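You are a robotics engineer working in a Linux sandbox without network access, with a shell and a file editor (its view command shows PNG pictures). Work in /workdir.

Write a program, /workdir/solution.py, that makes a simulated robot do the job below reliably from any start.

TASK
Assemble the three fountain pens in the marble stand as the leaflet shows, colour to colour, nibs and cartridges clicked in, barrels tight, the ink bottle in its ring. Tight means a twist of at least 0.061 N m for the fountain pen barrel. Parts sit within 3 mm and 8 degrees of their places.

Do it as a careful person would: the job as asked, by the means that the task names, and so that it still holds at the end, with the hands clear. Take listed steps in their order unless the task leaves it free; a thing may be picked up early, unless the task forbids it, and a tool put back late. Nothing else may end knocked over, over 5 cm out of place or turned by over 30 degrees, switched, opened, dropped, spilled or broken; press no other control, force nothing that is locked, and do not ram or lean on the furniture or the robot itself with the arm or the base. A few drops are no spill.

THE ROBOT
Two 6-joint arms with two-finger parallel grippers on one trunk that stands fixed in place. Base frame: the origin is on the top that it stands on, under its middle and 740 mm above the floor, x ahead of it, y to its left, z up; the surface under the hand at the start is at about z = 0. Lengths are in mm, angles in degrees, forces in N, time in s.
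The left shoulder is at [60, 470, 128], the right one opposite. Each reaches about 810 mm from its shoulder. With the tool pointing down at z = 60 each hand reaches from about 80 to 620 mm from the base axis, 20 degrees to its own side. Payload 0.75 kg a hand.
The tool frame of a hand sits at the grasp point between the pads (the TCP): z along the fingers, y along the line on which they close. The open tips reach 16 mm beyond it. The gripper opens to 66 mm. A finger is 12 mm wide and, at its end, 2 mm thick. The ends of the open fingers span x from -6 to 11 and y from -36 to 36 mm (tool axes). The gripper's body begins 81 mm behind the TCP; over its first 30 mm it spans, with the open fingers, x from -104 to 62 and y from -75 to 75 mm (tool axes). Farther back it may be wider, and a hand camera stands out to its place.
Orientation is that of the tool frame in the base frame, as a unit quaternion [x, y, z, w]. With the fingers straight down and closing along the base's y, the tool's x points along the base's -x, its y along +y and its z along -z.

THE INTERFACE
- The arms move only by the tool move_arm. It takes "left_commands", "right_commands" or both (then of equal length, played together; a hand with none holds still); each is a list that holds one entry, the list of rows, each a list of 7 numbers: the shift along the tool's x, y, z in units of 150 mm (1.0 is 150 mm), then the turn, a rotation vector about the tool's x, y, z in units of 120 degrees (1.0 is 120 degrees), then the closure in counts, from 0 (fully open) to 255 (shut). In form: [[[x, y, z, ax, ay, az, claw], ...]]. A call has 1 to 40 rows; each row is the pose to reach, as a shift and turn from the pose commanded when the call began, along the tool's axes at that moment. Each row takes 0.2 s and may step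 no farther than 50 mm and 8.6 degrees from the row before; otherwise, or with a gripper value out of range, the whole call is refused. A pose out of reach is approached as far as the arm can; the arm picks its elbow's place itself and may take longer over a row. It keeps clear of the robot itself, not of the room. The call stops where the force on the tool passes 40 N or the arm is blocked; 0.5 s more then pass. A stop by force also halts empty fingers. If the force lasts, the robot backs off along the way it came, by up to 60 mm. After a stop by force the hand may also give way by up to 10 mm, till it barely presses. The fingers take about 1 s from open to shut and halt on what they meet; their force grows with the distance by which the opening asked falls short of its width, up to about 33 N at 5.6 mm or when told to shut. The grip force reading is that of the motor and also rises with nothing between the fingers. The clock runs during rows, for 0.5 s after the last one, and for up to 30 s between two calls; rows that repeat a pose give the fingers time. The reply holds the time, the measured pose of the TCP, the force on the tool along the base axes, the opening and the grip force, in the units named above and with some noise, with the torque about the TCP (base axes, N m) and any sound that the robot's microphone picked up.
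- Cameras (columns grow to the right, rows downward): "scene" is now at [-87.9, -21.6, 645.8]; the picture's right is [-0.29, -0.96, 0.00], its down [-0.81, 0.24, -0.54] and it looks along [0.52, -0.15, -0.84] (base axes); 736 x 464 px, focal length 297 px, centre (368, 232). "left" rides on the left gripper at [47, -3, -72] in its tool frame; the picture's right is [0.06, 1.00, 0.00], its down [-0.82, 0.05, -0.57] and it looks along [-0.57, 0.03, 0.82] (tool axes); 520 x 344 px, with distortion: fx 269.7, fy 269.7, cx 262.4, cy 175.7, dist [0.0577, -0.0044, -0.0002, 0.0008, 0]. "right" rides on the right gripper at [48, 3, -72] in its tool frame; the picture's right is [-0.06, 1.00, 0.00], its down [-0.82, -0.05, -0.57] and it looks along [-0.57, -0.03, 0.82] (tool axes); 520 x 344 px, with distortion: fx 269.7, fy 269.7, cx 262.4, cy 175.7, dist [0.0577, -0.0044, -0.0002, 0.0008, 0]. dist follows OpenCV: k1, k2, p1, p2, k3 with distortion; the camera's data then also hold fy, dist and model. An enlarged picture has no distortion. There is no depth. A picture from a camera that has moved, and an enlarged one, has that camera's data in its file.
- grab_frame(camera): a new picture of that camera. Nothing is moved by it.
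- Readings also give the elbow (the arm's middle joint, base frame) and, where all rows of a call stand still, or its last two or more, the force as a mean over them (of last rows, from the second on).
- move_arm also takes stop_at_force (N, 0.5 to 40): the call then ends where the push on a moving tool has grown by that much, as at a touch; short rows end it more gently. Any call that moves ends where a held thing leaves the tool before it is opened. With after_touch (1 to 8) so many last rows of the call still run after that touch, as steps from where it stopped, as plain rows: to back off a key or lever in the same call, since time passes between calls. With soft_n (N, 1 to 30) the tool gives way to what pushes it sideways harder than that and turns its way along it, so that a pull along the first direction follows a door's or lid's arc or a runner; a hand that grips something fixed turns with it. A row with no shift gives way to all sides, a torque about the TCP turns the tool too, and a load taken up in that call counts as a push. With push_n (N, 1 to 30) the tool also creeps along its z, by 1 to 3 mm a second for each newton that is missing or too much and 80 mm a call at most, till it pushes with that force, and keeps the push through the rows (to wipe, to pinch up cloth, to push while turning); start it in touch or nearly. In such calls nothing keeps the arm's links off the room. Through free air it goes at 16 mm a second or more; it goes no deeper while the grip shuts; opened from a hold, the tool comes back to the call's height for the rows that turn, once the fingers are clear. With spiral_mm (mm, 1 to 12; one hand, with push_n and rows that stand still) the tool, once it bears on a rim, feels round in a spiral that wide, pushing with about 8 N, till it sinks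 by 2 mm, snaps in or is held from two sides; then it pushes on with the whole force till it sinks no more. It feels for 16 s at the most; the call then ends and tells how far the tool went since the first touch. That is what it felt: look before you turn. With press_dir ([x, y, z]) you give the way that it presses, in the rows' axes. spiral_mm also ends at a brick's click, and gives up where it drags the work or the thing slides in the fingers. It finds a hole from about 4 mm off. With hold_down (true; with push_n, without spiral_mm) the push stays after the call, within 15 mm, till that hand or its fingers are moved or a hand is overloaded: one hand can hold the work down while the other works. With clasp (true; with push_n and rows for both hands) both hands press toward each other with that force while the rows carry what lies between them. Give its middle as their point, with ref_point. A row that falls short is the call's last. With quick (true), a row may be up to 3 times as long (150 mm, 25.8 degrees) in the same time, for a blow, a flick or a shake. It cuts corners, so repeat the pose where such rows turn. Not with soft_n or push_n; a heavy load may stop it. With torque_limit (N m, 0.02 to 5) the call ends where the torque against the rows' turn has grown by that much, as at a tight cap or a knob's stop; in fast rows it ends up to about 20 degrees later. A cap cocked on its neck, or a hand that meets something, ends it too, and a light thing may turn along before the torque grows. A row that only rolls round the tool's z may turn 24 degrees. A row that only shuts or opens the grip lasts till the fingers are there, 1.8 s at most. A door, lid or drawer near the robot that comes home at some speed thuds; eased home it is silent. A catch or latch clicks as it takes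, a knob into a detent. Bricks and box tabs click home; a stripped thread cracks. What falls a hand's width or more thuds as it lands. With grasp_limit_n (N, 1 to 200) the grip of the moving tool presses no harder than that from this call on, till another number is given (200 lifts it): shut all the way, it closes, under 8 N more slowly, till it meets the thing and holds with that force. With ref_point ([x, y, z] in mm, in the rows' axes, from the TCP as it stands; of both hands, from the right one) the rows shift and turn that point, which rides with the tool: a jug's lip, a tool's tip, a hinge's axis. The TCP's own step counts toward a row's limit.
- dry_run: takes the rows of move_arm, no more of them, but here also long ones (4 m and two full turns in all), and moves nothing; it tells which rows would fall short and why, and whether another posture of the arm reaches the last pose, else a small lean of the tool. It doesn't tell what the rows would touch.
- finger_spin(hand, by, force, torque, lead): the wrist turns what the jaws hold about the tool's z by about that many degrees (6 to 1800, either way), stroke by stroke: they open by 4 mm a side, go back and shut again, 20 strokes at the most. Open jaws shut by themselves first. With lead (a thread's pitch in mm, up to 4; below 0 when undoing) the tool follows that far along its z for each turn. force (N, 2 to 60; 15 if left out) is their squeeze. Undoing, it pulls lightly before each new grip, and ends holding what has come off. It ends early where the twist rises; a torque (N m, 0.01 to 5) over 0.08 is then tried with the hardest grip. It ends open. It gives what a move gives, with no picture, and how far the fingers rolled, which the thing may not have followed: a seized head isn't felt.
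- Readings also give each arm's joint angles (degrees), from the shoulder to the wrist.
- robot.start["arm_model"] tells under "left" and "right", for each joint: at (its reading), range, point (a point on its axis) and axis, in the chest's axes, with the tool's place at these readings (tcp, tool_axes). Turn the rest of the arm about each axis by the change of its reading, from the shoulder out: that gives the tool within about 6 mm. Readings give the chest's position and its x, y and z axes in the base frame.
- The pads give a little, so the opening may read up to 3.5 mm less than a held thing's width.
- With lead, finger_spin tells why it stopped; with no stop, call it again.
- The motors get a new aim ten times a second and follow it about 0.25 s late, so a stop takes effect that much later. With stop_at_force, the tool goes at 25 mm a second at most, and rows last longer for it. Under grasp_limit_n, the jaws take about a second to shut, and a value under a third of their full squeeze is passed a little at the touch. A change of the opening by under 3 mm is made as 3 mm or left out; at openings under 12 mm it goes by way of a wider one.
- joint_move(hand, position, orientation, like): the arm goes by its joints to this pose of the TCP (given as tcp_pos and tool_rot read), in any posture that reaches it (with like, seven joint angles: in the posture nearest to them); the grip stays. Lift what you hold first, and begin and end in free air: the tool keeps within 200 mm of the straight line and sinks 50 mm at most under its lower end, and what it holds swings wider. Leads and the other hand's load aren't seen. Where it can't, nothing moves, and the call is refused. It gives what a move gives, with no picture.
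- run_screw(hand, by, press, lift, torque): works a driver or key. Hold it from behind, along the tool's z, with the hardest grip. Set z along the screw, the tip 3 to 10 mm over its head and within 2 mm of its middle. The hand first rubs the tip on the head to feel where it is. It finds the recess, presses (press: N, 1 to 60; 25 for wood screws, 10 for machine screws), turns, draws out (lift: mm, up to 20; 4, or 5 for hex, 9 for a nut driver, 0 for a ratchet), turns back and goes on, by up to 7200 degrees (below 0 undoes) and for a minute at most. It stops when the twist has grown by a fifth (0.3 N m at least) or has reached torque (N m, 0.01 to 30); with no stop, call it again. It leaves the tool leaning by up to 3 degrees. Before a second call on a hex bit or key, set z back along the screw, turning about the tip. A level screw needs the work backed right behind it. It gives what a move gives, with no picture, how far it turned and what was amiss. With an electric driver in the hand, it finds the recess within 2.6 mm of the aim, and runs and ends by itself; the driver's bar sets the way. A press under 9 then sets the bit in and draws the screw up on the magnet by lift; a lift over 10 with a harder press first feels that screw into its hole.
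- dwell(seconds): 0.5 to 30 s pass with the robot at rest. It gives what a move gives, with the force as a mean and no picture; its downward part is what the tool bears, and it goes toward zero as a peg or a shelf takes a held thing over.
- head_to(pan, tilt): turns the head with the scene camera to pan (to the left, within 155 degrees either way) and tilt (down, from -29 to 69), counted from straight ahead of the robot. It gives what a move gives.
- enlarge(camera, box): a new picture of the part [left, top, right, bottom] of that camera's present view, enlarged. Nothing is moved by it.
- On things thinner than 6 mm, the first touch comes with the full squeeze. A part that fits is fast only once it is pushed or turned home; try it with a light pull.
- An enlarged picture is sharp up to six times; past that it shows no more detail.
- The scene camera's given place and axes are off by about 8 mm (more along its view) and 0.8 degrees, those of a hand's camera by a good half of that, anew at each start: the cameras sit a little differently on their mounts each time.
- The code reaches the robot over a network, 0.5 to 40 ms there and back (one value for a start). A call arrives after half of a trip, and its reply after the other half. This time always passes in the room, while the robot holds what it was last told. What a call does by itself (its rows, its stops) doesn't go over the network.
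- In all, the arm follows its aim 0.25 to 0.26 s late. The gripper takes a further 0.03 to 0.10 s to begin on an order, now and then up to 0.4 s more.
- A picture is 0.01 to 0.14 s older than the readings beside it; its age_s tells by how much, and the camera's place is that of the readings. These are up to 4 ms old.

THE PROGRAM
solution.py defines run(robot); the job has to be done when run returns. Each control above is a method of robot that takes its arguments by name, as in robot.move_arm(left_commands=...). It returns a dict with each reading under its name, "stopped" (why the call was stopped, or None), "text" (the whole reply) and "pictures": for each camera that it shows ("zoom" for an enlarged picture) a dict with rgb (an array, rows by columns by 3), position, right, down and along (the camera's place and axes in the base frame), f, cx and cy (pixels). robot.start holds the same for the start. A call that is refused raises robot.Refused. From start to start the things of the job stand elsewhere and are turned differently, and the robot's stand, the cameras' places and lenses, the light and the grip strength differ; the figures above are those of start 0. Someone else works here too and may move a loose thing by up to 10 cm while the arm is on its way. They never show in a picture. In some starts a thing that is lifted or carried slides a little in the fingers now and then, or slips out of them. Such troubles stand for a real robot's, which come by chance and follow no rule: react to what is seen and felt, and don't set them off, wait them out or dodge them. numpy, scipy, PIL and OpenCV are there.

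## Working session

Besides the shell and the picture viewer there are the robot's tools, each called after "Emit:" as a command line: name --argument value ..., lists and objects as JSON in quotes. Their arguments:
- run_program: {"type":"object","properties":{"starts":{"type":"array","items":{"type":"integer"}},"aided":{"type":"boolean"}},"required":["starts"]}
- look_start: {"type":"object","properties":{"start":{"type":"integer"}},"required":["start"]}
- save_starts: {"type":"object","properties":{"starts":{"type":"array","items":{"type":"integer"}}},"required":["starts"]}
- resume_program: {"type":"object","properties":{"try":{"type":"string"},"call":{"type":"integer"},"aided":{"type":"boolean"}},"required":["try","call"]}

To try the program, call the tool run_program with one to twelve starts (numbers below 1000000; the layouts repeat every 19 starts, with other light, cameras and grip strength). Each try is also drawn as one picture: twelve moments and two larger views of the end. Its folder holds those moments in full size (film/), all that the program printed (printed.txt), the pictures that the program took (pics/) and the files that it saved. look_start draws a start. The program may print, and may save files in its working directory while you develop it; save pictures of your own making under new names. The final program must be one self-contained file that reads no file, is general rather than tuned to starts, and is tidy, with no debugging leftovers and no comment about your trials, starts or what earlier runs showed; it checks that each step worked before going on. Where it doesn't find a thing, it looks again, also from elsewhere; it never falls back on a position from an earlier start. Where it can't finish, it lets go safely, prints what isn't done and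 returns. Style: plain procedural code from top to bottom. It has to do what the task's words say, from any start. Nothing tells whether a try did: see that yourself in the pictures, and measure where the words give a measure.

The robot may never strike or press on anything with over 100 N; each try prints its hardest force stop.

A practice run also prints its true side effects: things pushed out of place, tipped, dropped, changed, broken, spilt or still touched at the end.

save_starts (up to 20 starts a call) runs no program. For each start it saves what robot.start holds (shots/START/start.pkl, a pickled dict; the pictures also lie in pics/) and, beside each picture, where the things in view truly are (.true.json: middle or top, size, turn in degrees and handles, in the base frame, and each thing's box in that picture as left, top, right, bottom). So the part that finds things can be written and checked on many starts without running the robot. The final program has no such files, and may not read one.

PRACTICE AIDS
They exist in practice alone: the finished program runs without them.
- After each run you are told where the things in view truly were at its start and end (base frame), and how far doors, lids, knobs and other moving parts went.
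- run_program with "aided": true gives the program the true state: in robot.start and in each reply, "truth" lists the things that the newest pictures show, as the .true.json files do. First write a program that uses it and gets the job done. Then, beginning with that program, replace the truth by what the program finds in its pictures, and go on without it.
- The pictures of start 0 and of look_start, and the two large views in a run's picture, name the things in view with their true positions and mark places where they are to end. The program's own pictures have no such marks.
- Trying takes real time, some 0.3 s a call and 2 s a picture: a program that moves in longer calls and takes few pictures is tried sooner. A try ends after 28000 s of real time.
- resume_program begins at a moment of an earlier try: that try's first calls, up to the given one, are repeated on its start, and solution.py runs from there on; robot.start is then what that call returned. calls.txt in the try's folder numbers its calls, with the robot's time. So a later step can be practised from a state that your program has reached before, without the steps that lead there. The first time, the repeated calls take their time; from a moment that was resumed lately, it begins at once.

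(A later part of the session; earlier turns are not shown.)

View /workdir/tmp/a.png

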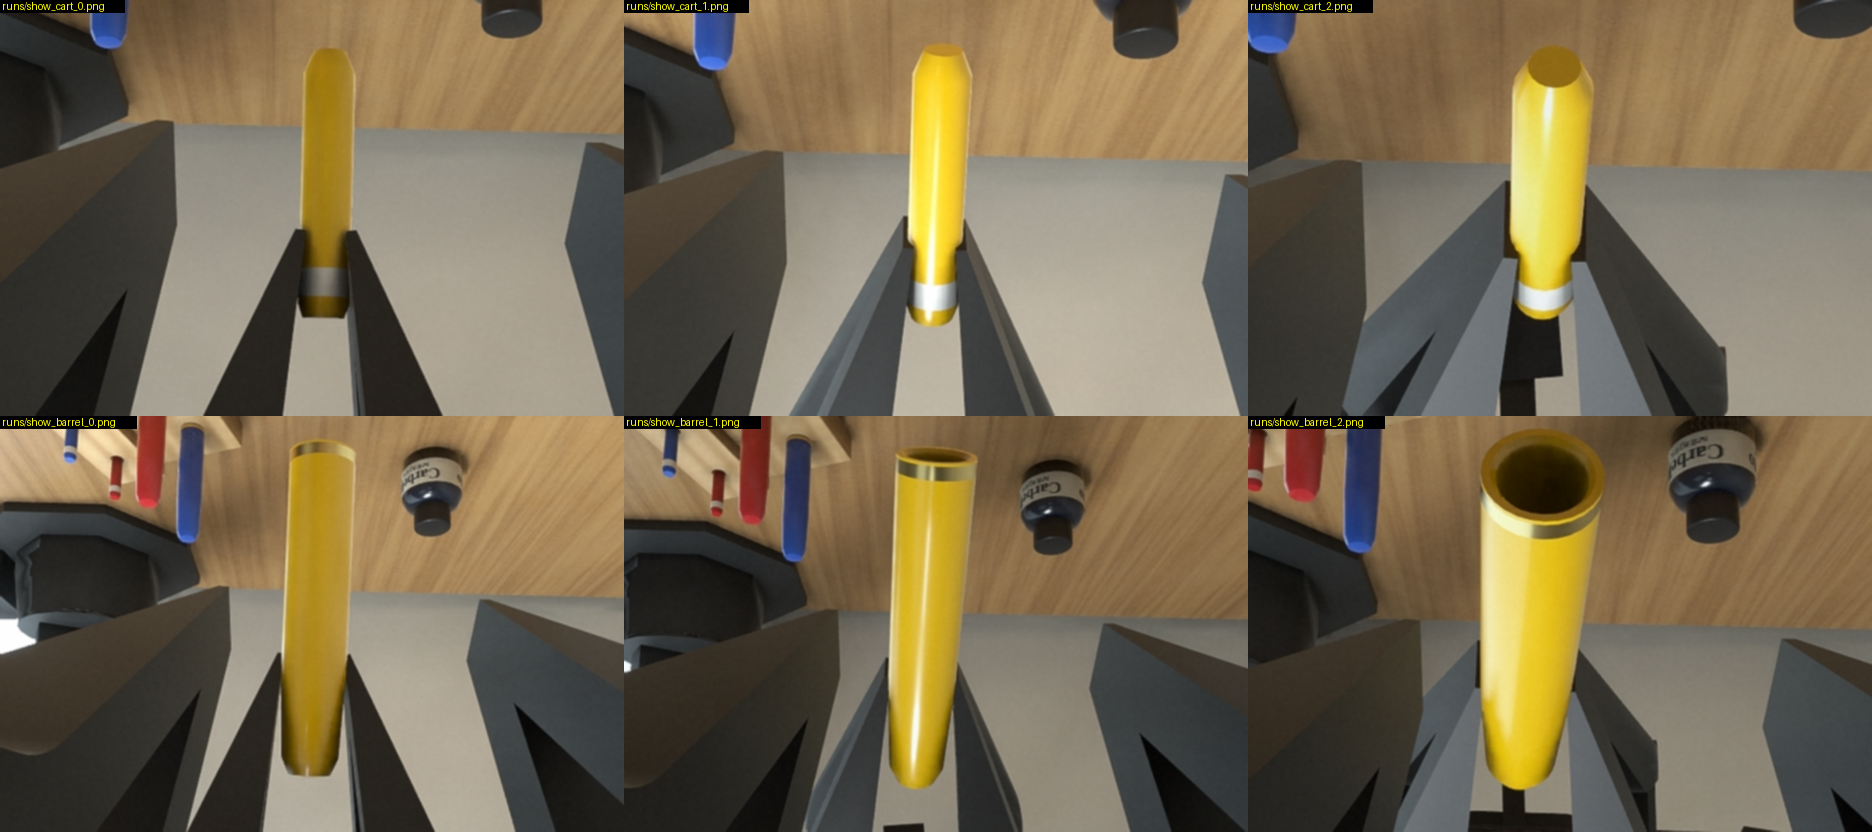

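```bash
cd /workdir; ls; wc -l src/*.py; cat build.sh lib.py
```

```text
__pycache__
ba.py
build.sh
exp.py
lib.py
m1.py
m2.py
m3.py
m4.py
m5.py
m6.py
m7.py
mont.py
pics
runs
shapes0.py
shots
solution.py
src
start0
t1.py
t2.py
t3.py
t4.py
tmp
vis0.py
xlib.py
   57 src/a_geometry.py
  109 src/b_shapes.py
  169 src/c_fit.py
  139 src/d_arm.py
   50 src/dbg.py
  105 src/e_look.py
   62 src/x0.py
   18 src/x1.py
  709 total
#!/bin/sh
cd /workdir/src; cat [a-k]_*.py "$@" > ../solution.py; python3 -m py_compile ../solution.py
import glob
for f in sorted(glob.glob('/workdir/src/[a-k]_*.py')): exec(compile(open(f).read(), f, 'exec'))
import pickle
np.set_printoptions(precision=2, suppress=True, linewidth=220)
```

```bash
cd /workdir; cat src/a_geometry.py src/b_shapes.py src/c_fit.py
```

```text
"""Assembles three fountain pens in the marble stand and sets the ink bottle in its ring.

Things are found with the head camera and measured with the hand cameras, by fitting
the outline of a known shape to the edges in a picture. Lengths are in mm, angles in
degrees, and poses are 4 x 4 matrices. A part's origin is the middle of its lower end.
"""
import cv2
import numpy as np
from numpy.linalg import inv, norm
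from scipy.spatial.transform import Rotation


# ---------------------------------------------------------------- poses

def shift(x=0.0, y=0.0, z=0.0):
    pose = np.eye(4)
    pose[:3, 3] = x, y, z
    return pose


def turn(x=0.0, y=0.0, z=0.0):
    pose = np.eye(4)
    pose[:3, :3] = cv2.Rodrigues(np.radians(np.array([x, y, z], float)))[0]
    return pose


def to_twist(pose):
    """A pose as six numbers: its shift and its rotation vector."""
    return np.r_[pose[:3, 3], Rotation.from_matrix(pose[:3, :3]).as_rotvec(degrees=True)]


def from_twist(twist):
    return shift(*twist[:3]) @ turn(*twist[3:])


def apply(pose, points):
    return np.asarray(points, float) @ pose[:3, :3].T + pose[:3, 3]


def unit(vectors):
    return vectors / np.maximum(norm(vectors, axis=-1, keepdims=True), 1e-9)


def turn_between(a, b):
    """The shortest turn that takes direction a to direction b."""
    axis = np.cross(a, b)
    return turn(*unit(axis) * np.degrees(np.arctan2(norm(axis), np.dot(a, b))))


def lean_of(pose):
    return np.degrees(np.arccos(np.clip(pose[2, 2], -1, 1)))


def ramp(x, low, high):
    return np.clip((x - low) / (high - low), 0, 1)


# ---------------------------------------------------------------- shapes
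# A shape has triangles, which hide what lies behind them, and short pieces of edge:
# point, direction, the two faces' normals, their materials, mark, length.
# An edge with a mark shows even where it is not part of the silhouette.

RED, BLUE, YELLOW, BRASS, MARBLE, BLACK, WHITE, PLAIN = range(8)
COLOURS = {RED: 'red', BLUE: 'blue', YELLOW: 'yellow'}


def lathe(profile, sides=72, creases=(), ribs=False):
    """A turned or six-sided solid. Profile rows: radius, height, material up to the next row."""
    def ring(radius, height, count):
        angle = (np.arange(count + 1) + 0.5) * 2 * np.pi / count
        radius = radius / np.cos(np.pi / count) if count == 6 else radius
        return np.c_[radius * np.cos(angle), radius * np.sin(angle), np.full(count + 1, height)]

    def add(a, b, normal1, normal2, material1, material2, mark):
        length = norm(b[0] - a[0])
        pieces = max(1, round(length))
        rest = np.tile([material1, material2, mark, length / pieces], (sides, 1))
        for along in (np.arange(pieces) + 0.5) / pieces:
            edges.append(np.c_[a + (b - a) * along, (b - a) / length, normal1, normal2, rest])

    edges, triangles, before = [], [], None
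    angle = (np.arange(sides) + 1.0) * 2 * np.pi / sides
    for i, ((r0, z0, material), (r1, z1, _)) in enumerate(zip(profile, profile[1:])):
        normal = unit(np.c_[(z1 - z0) * np.cos(angle), (z1 - z0) * np.sin(angle), np.full(sides, r0 - r1)])
        low, high = ring(r0, z0, sides), ring(r1, z1, sides)
        if before and r0 > 0:
            add(low[:-1], low[1:], before[0], normal, before[1], material, before[1] != material or i in creases)
        if z1 != z0 and min(r0, r1) > 0:
            add(low[:-1], high[:-1], np.roll(normal, 1, 0), normal, material, material, ribs and z1 > z0)
        low, high = ring(r0, z0, min(sides, 18)), ring(r1, z1, min(sides, 18))
        triangles += [np.stack([low[:-1], low[1:], high[1:]], 1), np.stack([low[:-1], high[1:], high[:-1]], 1)]
        before = normal, material
    return {'edges': np.vstack(edges), 'triangles': np.vstack(triangles)}


def loft(low, high, material):
    """A solid between two rectangles, each given as x from, x to, y from, y to, z."""
    corners = np.array([p for a, b, c, d, z in (low, high) for p in ((a, c, z), (b, c, z), (b, d, z), (a, d, z))], float)
    faces = [(3, 2, 1, 0), (4, 5, 6, 7)] + [(i, (i + 1) % 4, (i + 1) % 4 + 4, i + 4) for i in range(4)]
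    normals, edges = {}, []
    for face in faces:
        for i in range(4):
            normals[face[i - 1], face[i]] = unit(np.cross(corners[face[2]] - corners[face[0]], corners[face[3]] - corners[face[1]]))
    for (i, j), normal in normals.items():
        if i < j:
            side = corners[j] - corners[i]
            pieces = max(1, round(norm(side)))
            edges += [[*(corners[i] + side * along), *unit(side), *normal, *normals[j, i], material, material, 0, norm(side) / pieces]
                      for along in (np.arange(pieces) + 0.5) / pieces]
    return {'edges': np.array(edges), 'triangles': corners[[t for a, b, c, d in faces for t in ((a, b, c), (a, c, d))]]}


def placed(shape, pose):
    edges = shape['edges'].copy()
    edges[:, :3] = apply(pose, edges[:, :3])
    for k in (3, 6, 9):
        edges[:, k:k + 3] = edges[:, k:k + 3] @ pose[:3, :3].T
    return {'edges': edges, 'triangles': apply(pose, shape['triangles'])}


def joined(shapes):
    return {key: np.vstack([shape[key] for shape in shapes]) for key in ('edges', 'triangles')}


SLAB_TOP = 24.05
SOCKETS = {RED: (-80.2, 5.87), BLUE: (-28.2, 5.87), YELLOW: (23.8, 5.87)}
RING = (81.9, 0.0)


def stand_shape():
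    top = SLAB_TOP
    socket = lathe([(13, top, MARBLE), (12.02, top, BRASS), (12.02, 48, BRASS), (10.44, 48, BRASS), (8.62, 46, BRASS), (8.62, top, BRASS)], 6, (2, 3))
    ring = lathe([(27, top, MARBLE), (25.82, top, BRASS), (25.82, 32.07, BRASS), (22.71, 32.07, BRASS), (22.71, top, MARBLE), (21.7, top, MARBLE)])
    pieces = [loft((-117.2, 117.2, -41.55, 41.55, 2.7), (-117.2, 117.2, -41.55, 41.55, top), MARBLE), placed(ring, shift(*RING))]
    for colour, (x, y) in SOCKETS.items():
        dot = lathe([(8, top + 0.2, MARBLE), (6.95, top + 0.2, colour), (0, top + 0.2, colour)], 36)
        pieces += [placed(socket, shift(x, y)), placed(dot, shift(x, -26.17))]
    return joined(pieces)


def part_shape(kind, c):
    if kind == 'cap':
        return joined([lathe([(0, 0, c), (6.4, 0, c), (7.9, 1.5, c), (7.9, 58, c), (6.1, 58, c)], 6, (3,), True),
                       lathe([(6.9, 58, c), (6.55, 58, c), (5.6, 57, c), (5.6, 40, c)], creases=(1, 2))])
    if kind == 'nib':
        return lathe([(0, 20, BLACK), (4.4, 20, BLACK), (5.4, 42, c), (7.9, 42, c), (7.4, 52, c), (5.5, 52, BLACK), (5.5, 63, BLACK), (4.8, 64, BLACK),
                      (3.9, 63, c), (3.9, 52, c)], creases=(4, 7))
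    if kind == 'cartridge':
        return lathe([(0, 0, c), (3.6, 0, c), (3.6, 30, WHITE), (3.6, 34, c), (3.6, 37.2, c), (3, 38, c), (0, 38, c)])
    if kind == 'barrel':
        return lathe([(0, 0, BRASS), (7.6, 0, BRASS), (7.6, 2.5, c), (7.67, 50, c), (6.92, 69.3, c), (4.55, 77, c), (0, 77, c)], creases=(5,))
    return lathe([(0, 0, PLAIN), (21, 0, PLAIN), (22, 1, PLAIN), (22, 9.6, WHITE), (22, 25.1, BLACK), (22, 28.9, BLACK), (18.7, 35.2, BLACK),
                  (13.2, 37.5, BLACK), (13.2, 52.4, BLACK), (12.6, 53, BLACK), (0, 53, BLACK)])


def finger_shape(width):
    """Both fingers in the tool frame. Only their front part has edges to measure."""
    def finger(z):
        tip, root = np.array([-1.14, 8.63, -0.11, 2.22]), np.array([-17.48, 17.91, 4.51, 22.38])
        a, b, c, d = tip + (root - tip) * (15.94 - z) / 45.94
        return (a, b, width / 2 + c, width / 2 + d, z), (a, b, -width / 2 - d, -width / 2 - c, z)

    shape = joined([loft(root, tip, BLACK) for root, tip in zip(finger(-65), finger(15.94))])
    return {'edges': shape['edges'][shape['edges'][:, 2] > -25], 'triangles': shape['triangles']}


# ---------------------------------------------------------------- fitting shapes to pictures

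NOTHING = np.zeros((0, 3, 3))
STAGES = ((3, False), (2, False), (1, False), (0.6, False), (0.3, True), (0.2, True))


def prepare(shot):
    """A picture, with a map for each material of how much every pixel looks like it."""
    rgb = shot['rgb'].astype(np.float32)
    log = np.log(cv2.GaussianBlur(rgb, (0, 0), 1.0) + 10)
    a, b, light = log[..., 0] - log[..., 1], log[..., 1] - log[..., 2], log.mean(2)
    maps = [ramp(a - 0.7 * np.maximum(b, 0), 0.1, 0.55),
            ramp(-b - 0.3 * a, -0.1, 0.3),
            ramp(b - np.maximum(a - 0.3, 0), 0.4, 0.95),
            ramp(b, 0.1, 0.5),
            ramp(np.hypot(a - 0.03, b - 0.03), 0.35, 0.1),
            ramp(np.hypot(a, b), 0.35, 0.15) * ramp(light, 4.6, 4.0),
            ramp(np.hypot(a - 0.05, b - 0.05), 0.4, 0.15) * ramp(light, 3.9, 4.4)]
    return {'f': shot['f'], 'centre': np.array([shot['cx'], shot['cy']]) - 0.5, 'pose': camera_of(shot),
            'rgb': cv2.GaussianBlur(rgb, (0, 0), 0.7), 'maps': np.stack(maps).astype(np.float32)}


def camera_of(shot):
    u, _, v = np.linalg.svd(np.array([shot['right'], shot['down'], shot['along']]).T)
    pose = shift(*shot['position'])
    pose[:3, :3] = u @ v
    return pose


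def pixels(picture, points):
    return points[..., :2] / points[..., 2:] * picture['f'] + picture['centre']


def sample(image, where):
    where = where.astype(np.float32)
    return cv2.remap(image, where[..., 0], where[..., 1], cv2.INTER_LINEAR, borderMode=cv2.BORDER_REPLICATE)


def hidden(points, triangles):
    """Which points lie behind one of the triangles, seen from the origin."""
    a, b, c = triangles.transpose(1, 0, 2)
    volume = (np.cross(a, b) * c).sum(1)
    a, b, c, volume = (v[volume < -1e-6] for v in (a, b, c, volume))
    u, v, w = points @ np.cross(a, b).T, points @ np.cross(b, c).T, points @ np.cross(c, a).T
    return ((u < 0) & (v < 0) & (w < 0) & ((u + v + w) * 0.994 < volume)).any(1)


def chosen(table, keep):
    return {key: column[keep] for key, column in table.items()}


def outline(shape, pose, blockers):
    """The edge points that a camera at the origin sees of a shape."""
    edges = shape['edges']
    ray = unit(inv(pose)[:3, 3] - edges[:, :3])
    facing1, facing2 = (ray * edges[:, 6:9]).sum(1), (ray * edges[:, 9:12]).sum(1)
    rim = (facing1 > 0) != (facing2 > 0)
    keep = rim | ((edges[:, 14] > 0) & (np.minimum(facing1, facing2) > 0.08))
    edges, ray, rim, first = edges[keep], ray[keep], rim[keep], facing1[keep] > 0
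    outward = np.where(rim[:, None], edges[:, 6:9] + edges[:, 9:12], np.cross(edges[:, 6:9], edges[:, 3:6]))
    side = np.cross(ray, edges[:, 3:6])
    seen_length = norm(side, axis=1)
    side = unit(side * np.sign((side * outward).sum(1))[:, None]) @ pose[:3, :3].T
    points = apply(pose, edges[:, :3])
    triangles = np.vstack([apply(pose, shape['triangles']), blockers])
    visible = (points[:, 2] > 20) & (seen_length > 0.15) & ~hidden(points + 0.3 * side * rim[:, None], triangles)
    return chosen({'point': edges[:, :3], 'normal': unit(side[:, :2]), 'weight': edges[:, 15] * seen_length, 'index': np.flatnonzero(keep),
                   'inner': np.where(first, edges[:, 12], edges[:, 13]).astype(int),
                   'outer': np.where(rim, -1, edges[:, 13]).astype(int)}, visible)


def in_picture(picture, marks, pose, by_material):
    where = pixels(picture, apply(pose, marks['point']))
    keep = ((where > 4) & (where < np.array(picture['rgb'].shape[1::-1]) - 5)).all(1)
    if by_material:
        keep &= (marks['inner'] != marks['outer']) & (marks['inner'] != PLAIN)
    return chosen({**marks, 'pixel': where}, keep)


def edge_strength(picture, marks, reach, fine):
    """How much of an edge there is along each mark's normal, in half pixels out to reach."""
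    steps = np.arange(-2 * reach - 3, 2 * reach + 4) / 2
    where = marks['pixel'][:, None] + steps[None, :, None] * marks['normal'][:, None]
    if fine:
        tangent = (marks['normal'][:, ::-1] * [1, -1])[:, None]
        colour = sum(sample(picture['rgb'], where + k * tangent) for k in (-1.5, 0, 1.5)) / 3
        change = colour[:, 4:-2] - colour[:, 2:-4]
        level = np.median(colour.mean(2), axis=1, keepdims=True) + 30
        return 6 * np.sqrt(0.3 * change.mean(2) ** 2 + 2 * change.var(2)) / level
    strength = np.zeros((len(where), 4 * reach + 1), np.float32)
    for material in range(PLAIN):
        sign = ((marks['inner'] == material) * 1.0 - (marks['outer'] == material)) / np.where(marks['outer'] >= 0, 2, 1)
        if sign.any():
            likeness = sample(picture['maps'][material], where[sign != 0])
            strength[sign != 0] += (likeness[:, :-6] - likeness[:, 6:]) * sign[sign != 0, None]
    return strength


def find_edges(picture, marks, reach, fine):
    """Adds to the marks where the nearest clear edge lies, and how clear it is."""
    strength = edge_strength(picture, marks, reach, fine)
    steps = np.arange(-2 * reach, 2 * reach + 1) / 2
    peak = np.zeros(strength.shape, bool)
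    peak[:, 1:-1] = (strength[:, 1:-1] >= strength[:, :-2]) & (strength[:, 1:-1] > strength[:, 2:])
    score = np.where(peak, np.minimum(strength, 0.7) * np.exp(-0.7 * (steps / reach) ** 2), 0)
    rows, best = np.arange(len(score)), np.clip(score.argmax(1), 1, len(steps) - 2)
    a, b, c = (strength[rows, best + k] for k in (-1, 0, 1))
    offset = steps[best] + 0.5 * np.clip(0.5 * (a - c) / np.minimum(a - 2 * b + c, -1e-6), -0.5, 0.5)
    return {**marks, 'aim': (marks['pixel'] * marks['normal']).sum(1) + offset, 'clear': ramp(score[rows, best], 0.07, 0.3)}


def misfit(picture, marks, pose):
    """The marks' distances from their edges, and how a twist of the pose changes them."""
    points = apply(pose, marks['point'])
    normal, depth = marks['normal'], points[:, 2:]
    slope = np.c_[normal, -(normal * points[:, :2] / depth).sum(1)] * picture['f'] / depth @ pose[:3, :3]
    return marks['aim'] - (pixels(picture, points) * normal).sum(1), np.c_[slope, np.radians(np.cross(marks['point'], slope))]


def slide_onto(picture, shape, pose, blockers, reach):
    """Slides a shape across the picture, by up to reach pixels, to where its colours fit best."""
    marks = in_picture(picture, outline(shape, pose, blockers), pose, True)
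    if len(marks['point']) < 10:
        return pose
    stride = max(1.5, reach / 22)
    steps = np.arange(-reach, reach + 1, stride)
    offsets = np.stack(np.meshgrid(steps, steps), -1).reshape(-1, 2)
    marks = chosen(marks, slice(None, None, 1 + len(marks['point']) // 400))
    score = np.zeros(len(offsets))
    for material in np.unique(marks['inner']):
        some = chosen(marks, marks['inner'] == material)
        where, across = some['pixel'][:, None] + offsets, max(2, stride) * some['normal'][:, None]
        score += some['weight'] @ (sample(picture['maps'][material], where - across) - sample(picture['maps'][material], where + across))
    middle = apply(pose, marks['point'].mean(0))
    middle = middle / middle[2]
    best = offsets[(score * (1 - 0.15 * (norm(offsets, axis=1) / reach) ** 2)).argmax()]
    return turn_between(middle, middle + np.r_[best / picture['f'], 0]) @ pose


def fit(views, expected, spread, start, stages=STAGES):
    """Fits one pose, in the camera's frame, to views of (picture, shape, blockers).

    spread is the covariance of the twist from the expected pose. Returns the pose, its
    covariance, and the share and length of the outline that lies on edges.
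    """
    pose, prior = start, inv(spread)
    information, on_edge, length = prior, 0.0, 0.0
    for reach_mm, fine in stages:
        found = []
        for picture, shape, blockers in views:
            marks = in_picture(picture, outline(shape, pose, blockers), pose, not fine)
            if len(marks['point']):
                depth = np.median(apply(pose, marks['point'])[:, 2])
                reach = max(2 if fine else 3, round(reach_mm * picture['f'] / depth))
                found.append((picture, find_edges(picture, marks, reach, fine), reach))
        for tolerance in (0.6, 0.4, 0.3, 0.25):
            information, pull, on_edge, length = prior.copy(), -prior @ to_twist(inv(expected) @ pose), 0.0, 0.0
            for picture, marks, reach in found:
                miss, slope = misfit(picture, marks, pose)
                scale = max(0.5, reach * tolerance)
                weight = 0.25 * marks['clear'] * marks['weight'] / (scale + miss ** 2 / scale) ** 2
                information += slope.T @ (slope * weight[:, None])
                pull += slope.T @ (weight * miss)
                on_edge += marks['weight'] @ ((np.abs(miss) < max(1.0, 0.35 * reach)) & (marks['clear'] > 0.3))
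                length += marks['weight'].sum()
            pose = pose @ from_twist(np.linalg.solve(information, pull))
    return {'pose': pose, 'spread': inv(information), 'match': on_edge / max(length, 1e-6), 'length': length}
```

```bash
cd /workdir; cat src/d_arm.py src/e_look.py
```

```text
# ---------------------------------------------------------------- the arms
# The readings come from the motors. An arm's 'error' holds what truly has to be added
# to its six joints and to its shoulder's place; every look at a known thing refines it.

UPPER_ARM, UPPER_ARM_BEND, FOREARM, HAND = 305.85, 11.227, 300.0, 199.7
JOINT_RANGE = np.array([[-165, -95, 12, -160, 14, -168], [165, 66, 170, 160, 121, 168]])


def new_arm(name, start):
    side = 1 if name == 'left' else -1
    arm = {'name': name, 'side': side, 'shoulder': np.array([60.0, 470.0 * side, 128.0]), 'claw': 0, 'load': None,
           'error': np.zeros(9), 'spread': np.diag(np.array([1, 1, 1, 2.5, 2.5, 2.5, 3, 3, 3.0]) ** 2)}
    arm['aim'] = read_pose(start, arm)
    arm['mount'] = arm['stated_mount'] = inv(arm['aim']) @ camera_of(start['pictures'][name])
    return arm


def links(arm, q):
    """Elbow, wrist and tool pose at these joint angles."""
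    base = shift(*arm['shoulder']) @ turn(z=q[0])
    elbow = base @ turn(y=q[1] + UPPER_ARM_BEND) @ shift(z=UPPER_ARM)
    wrist = elbow @ turn(y=q[2] - UPPER_ARM_BEND) @ shift(z=FOREARM)
    return elbow[:3, 3], wrist[:3, 3], wrist @ turn(z=q[3]) @ turn(y=q[4]) @ turn(z=q[5]) @ shift(z=HAND)


def joints(arm, pose):
    """Joint angles for a tool pose; beyond reach, those of the stretched arm."""
    x, y, z = pose[:3, 3] - HAND * pose[:3, 2] - arm['shoulder']
    span = np.sqrt(x * x + y * y + z * z)
    heading, slope = np.degrees(np.arctan2([y, np.hypot(x, y)], [x, z]))
    excess = UPPER_ARM ** 2 - FOREARM ** 2
    raised, lowered = np.degrees(np.arccos(np.clip([(span ** 2 + excess) / (2 * UPPER_ARM * span), (span ** 2 - excess) / (2 * FOREARM * span)], -1, 1)))
    m = (turn(z=heading) @ turn(y=slope + lowered))[:3, :3].T @ pose[:3, :3]
    wrist = np.degrees([np.arctan2(m[1, 2], m[0, 2]), np.arccos(np.clip(m[2, 2], -1, 1)), np.arctan2(m[2, 1], -m[2, 0])])
    return np.r_[heading, slope - raised - UPPER_ARM_BEND, raised + lowered + UPPER_ARM_BEND, wrist]


def reserve(arm, pose):
    """How many degrees a pose leaves to the nearest joint limit; below zero it is out of reach."""
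    q = joints(arm, pose)
    return min((q - JOINT_RANGE[0]).min(), (JOINT_RANGE[1] - q).min(), q[2] - UPPER_ARM_BEND - 14)


def read_pose(readings, arm):
    pose = shift(*readings[arm['name'] + '_tcp_pos'])
    pose[:3, :3] = Rotation.from_quat(readings[arm['name'] + '_tool_rot']).as_matrix()
    return pose


def as_true(arm, pose, error):
    return shift(*error[6:]) @ links(arm, joints(arm, pose) + error[:6])[2]


def as_read(arm, pose):
    return links(arm, joints(arm, shift(*-arm['error'][6:]) @ pose) - arm['error'][:6])[2]


def tool_pose(cell, arm):
    return as_true(arm, read_pose(cell['now'], arm), arm['error'])


def opening(cell, arm):
    return cell['now'][arm['name'] + '_width']


def command(cell, control, **arguments):
    cell['now'] = getattr(cell['robot'], control)(**arguments)
    return cell['now']


def play(cell, arm, aims, **options):
    """Sends the tool through these commanded poses. Returns why it stopped, if it did."""
    for first in range(0, len(aims), 40):
        rows = [to_twist(inv(arm['aim']) @ aim) / [150, 150, 150, 120, 120, 120] for aim in aims[first:first + 40]]
        reply = command(cell, 'move_arm', **{arm['name'] + '_commands': [[[*map(float, row), arm['claw']] for row in rows]]}, **options)
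        arm['aim'] = read_pose(reply, arm) if reply['stopped'] else aims[first:first + 40][-1]
        if reply['stopped']:
            return reply['stopped']
    return None


def straight(start, end, stride):
    way = to_twist(inv(start) @ end)
    count = int(max(norm(way[:3]) / stride, norm(way[3:]) / 6)) + 1
    return [start @ from_twist(way * k / count) for k in range(1, count + 1)]


def friction_band(arm, q):
    """The least and the greatest lead of the command over each joint that leave it at rest."""
    _, wrist, tool = links(arm, q)
    reach = norm(((wrist + tool[:3, 3]) / 2 - arm['shoulder'])[:2])
    return np.array([[-0.08, 0.35 - 0.0045 * reach, -0.75, -0.1, -0.15, -0.1], [0.08, 0.38 - 0.0016 * reach, -0.2, 0.1, 0.1, 0.15]])


def follow(cell, arm, path, **options):
    """Takes the tool through true poses, leading each joint by what its friction and load hold back."""
    q = joints(arm, read_pose(cell['now'], arm))
    lead, aims = joints(arm, arm['aim']) - q, [arm['aim']]
    for k, pose in enumerate(path):
        goal = joints(arm, as_read(arm, pose))
        low, high = friction_band(arm, goal)
        edge = np.where(goal > q, high, low)
        short = (edge - lead) * (goal - q) > 0
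        lead = lead + (edge - lead) * np.where(short, ramp(np.abs(goal - q), 0.02, 0.12), 0.4)
        for aim in [q + lead] * (k == 0 and len(path) > 1) + [goal + lead]:
            aims += straight(aims[-1], links(arm, aim)[2], 45)
        q = goal
    return play(cell, arm, aims[1:], **options)


def move(cell, arm, pose, stride=10, **options):
    return follow(cell, arm, straight(tool_pose(cell, arm), pose, stride), **options)


def relax(cell, arm):
    """Takes off whatever the arm presses or pulls with, and leaves it where it is."""
    q = joints(arm, read_pose(cell['now'], arm))
    play(cell, arm, straight(arm['aim'], links(arm, q + friction_band(arm, q).mean(0))[2], 10))


def lack(cell, arm, pose, point=(0, 0, 0)):
    """How far a point of the tool still is from where a tool pose would have it, along the base axes."""
    return apply(pose, point) - apply(tool_pose(cell, arm), point)


def set_jaws(cell, arm, width, **options):
    arm['claw'] = int(np.clip(255 * (1 - width / 66), 0, 255))
    play(cell, arm, [arm['aim']], **options)
    return opening(cell, arm)


def jump(cell, arm, aim):
    """Goes to a commanded pose by the joints, which also makes the commanded pose known again."""
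    like = np.insert(joints(arm, aim) * [-arm['side'], 1, 1, -arm['side'], 1, -arm['side']], 2, 0)
    command(cell, 'joint_move', hand=arm['name'], position=aim[:3, 3].tolist(),
            orientation=Rotation.from_matrix(aim[:3, :3]).as_quat().tolist(), like=like.tolist())
    arm['aim'] = aim


# ---------------------------------------------------------------- looking with the hands

HAND_F, HAND_CENTRE, HAND_SIZE = 272.0, np.array([262.4, 175.7]), np.array([520.0, 344.0])


def zoom_on(cell, camera, low, high, size):
    """An enlarged picture that holds the box from low to high, at most six times enlarged."""
    part = size * np.clip(((high - low) / size).max(), 1 / 6, 1)
    corner = np.clip((low + high - part) / 2, 0, size - part)
    return prepare(cell['robot'].enlarge(camera=camera, box=[*map(float, corner), *map(float, corner + part)])['pictures']['zoom'])


def hand_picture(cell, arm, points, margin):
    """A picture of these points in the camera's frame, with a margin in mm around them."""
    depth = np.maximum(points[:, 2:], 30)
    where, margin = points[:, :2] / depth * HAND_F + HAND_CENTRE, margin / depth * HAND_F
    low, high = np.clip((where - margin).min(0), 0, HAND_SIZE), np.clip((where + margin).max(0), 0, HAND_SIZE)
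    return zoom_on(cell, arm['name'], low, high, HAND_SIZE)


def find_mount(cell, arm):
    """Finds where the camera sits on the hand from how the fingers look at several openings."""
    views = []
    for width in (66, 40, 18):
        shape = finger_shape(set_jaws(cell, arm, width))
        for points in (shape['edges'][:, :3], shape['edges'][shape['edges'][:, 2] > 0, :3]):
            views.append((hand_picture(cell, arm, apply(inv(arm['mount']), points), 8), shape, NOTHING))
    expected = inv(arm['stated_mount'])
    lever = twist_map(arm['stated_mount'])
    spread = lever @ np.diag(np.array([4, 4, 10, 0.5, 0.5, 0.5]) ** 2) @ lever.T
    result = fit(views, expected, spread, expected, ((8, False), (6, False), (4, False)) + STAGES)
    arm['mount'] = inv(result['pose'])
    return result


def twist_map(pose):
    """Takes a small twist in a pose's own frame to the frame that the pose is given in."""
    rotation = pose[:3, :3]
    return np.block([[rotation, np.radians(np.cross(pose[:3, 3], rotation.T).T)], [np.zeros((3, 3)), rotation]])


def in_the_way(cell, arm, camera, but):
    """Triangles, in the camera's frame, of the fingers and of the things near its view."""
    found = [apply(inv(arm['mount']), finger_shape(opening(cell, arm) - 2)['triangles'])]
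    for thing in cell['things']:
        if thing is not but:
            pose = inv(arm['mount']) @ thing['grip'] if thing is arm['load'] else inv(camera) @ thing['pose']
            if pose[2, 3] > 20 and norm(pose[:3, 3]) < 400:
                found.append(apply(pose, thing['shape']['triangles']))
    return np.vstack(found)


def measure(cell, arm, shape, expected, spread, blockers):
    """Fits a shape in the hand camera's frame, enlarging further while that helps."""
    points = outline(shape, expected, NOTHING)['point']
    lever = twist_map(inv(shift(*points.mean(0))))[:3]
    doubt = 2.5 * np.sqrt(np.linalg.eigvalsh(lever @ spread @ lever.T)[-1]) + 1
    picture = hand_picture(cell, arm, apply(expected, points), doubt)
    scale = picture['f'] / max(apply(expected, points.mean(0))[2], 30)
    start = slide_onto(picture, shape, expected, blockers, doubt * scale)
    size = np.ptp(points, axis=0).max()
    stages = tuple((reach, False) for reach in (8, 5) if reach < size / 20) + STAGES
    result = fit([(picture, shape, blockers)], expected, spread, start, stages)
    if doubt > 0.15 * size and picture['f'] < 5 * HAND_F:
        picture = hand_picture(cell, arm, apply(result['pose'], points), 3)
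        result = fit([(picture, shape, blockers)], expected, spread, result['pose'], STAGES[1:])
    return result


def look(cell, arm, thing, doubt):
    """Measures a thing that is not in the hand, and learns the arm's error from it.

    doubt gives how far the thing may be off its believed pose, along and about its own axes.
    """
    reading = read_pose(cell['now'], arm)

    def seen_with(error):
        return inv(as_true(arm, reading, error) @ arm['mount']) @ thing['pose']

    expected = seen_with(arm['error'])
    effect = np.array([to_twist(inv(expected) @ seen_with(arm['error'] + 0.01 * e)) / 0.01 for e in np.eye(9)]).T
    spread = effect @ arm['spread'] @ effect.T + np.diag(np.square(doubt))
    blockers = in_the_way(cell, arm, thing['pose'] @ inv(expected), thing)
    result = measure(cell, arm, thing['shape'], expected, spread, blockers)
    if result['match'] < 0.3:
        return False
    gain = arm['spread'] @ effect.T @ inv(spread)
    arm['error'] = arm['error'] + gain @ to_twist(inv(expected) @ result['pose'])
    arm['spread'] = arm['spread'] - gain @ (spread - result['spread']) @ gain.T + np.eye(9) * 0.02 ** 2
    thing['pose'] = as_true(arm, reading, arm['error']) @ arm['mount'] @ result['pose']
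    return True


def look_at_load(cell, arm, doubt):
    """Measures how the held part sits in the fingers."""
    part = arm['load']
    blockers = in_the_way(cell, arm, tool_pose(cell, arm) @ arm['mount'], part)[:24]
    lever = twist_map(inv(part['grip']))
    result = measure(cell, arm, part['shape'], inv(arm['mount']) @ part['grip'], lever @ np.diag(np.square(doubt)) @ lever.T, blockers)
    if result['match'] < 0.3:
        return False
    part['grip'] = arm['mount'] @ result['pose']
    return True
```

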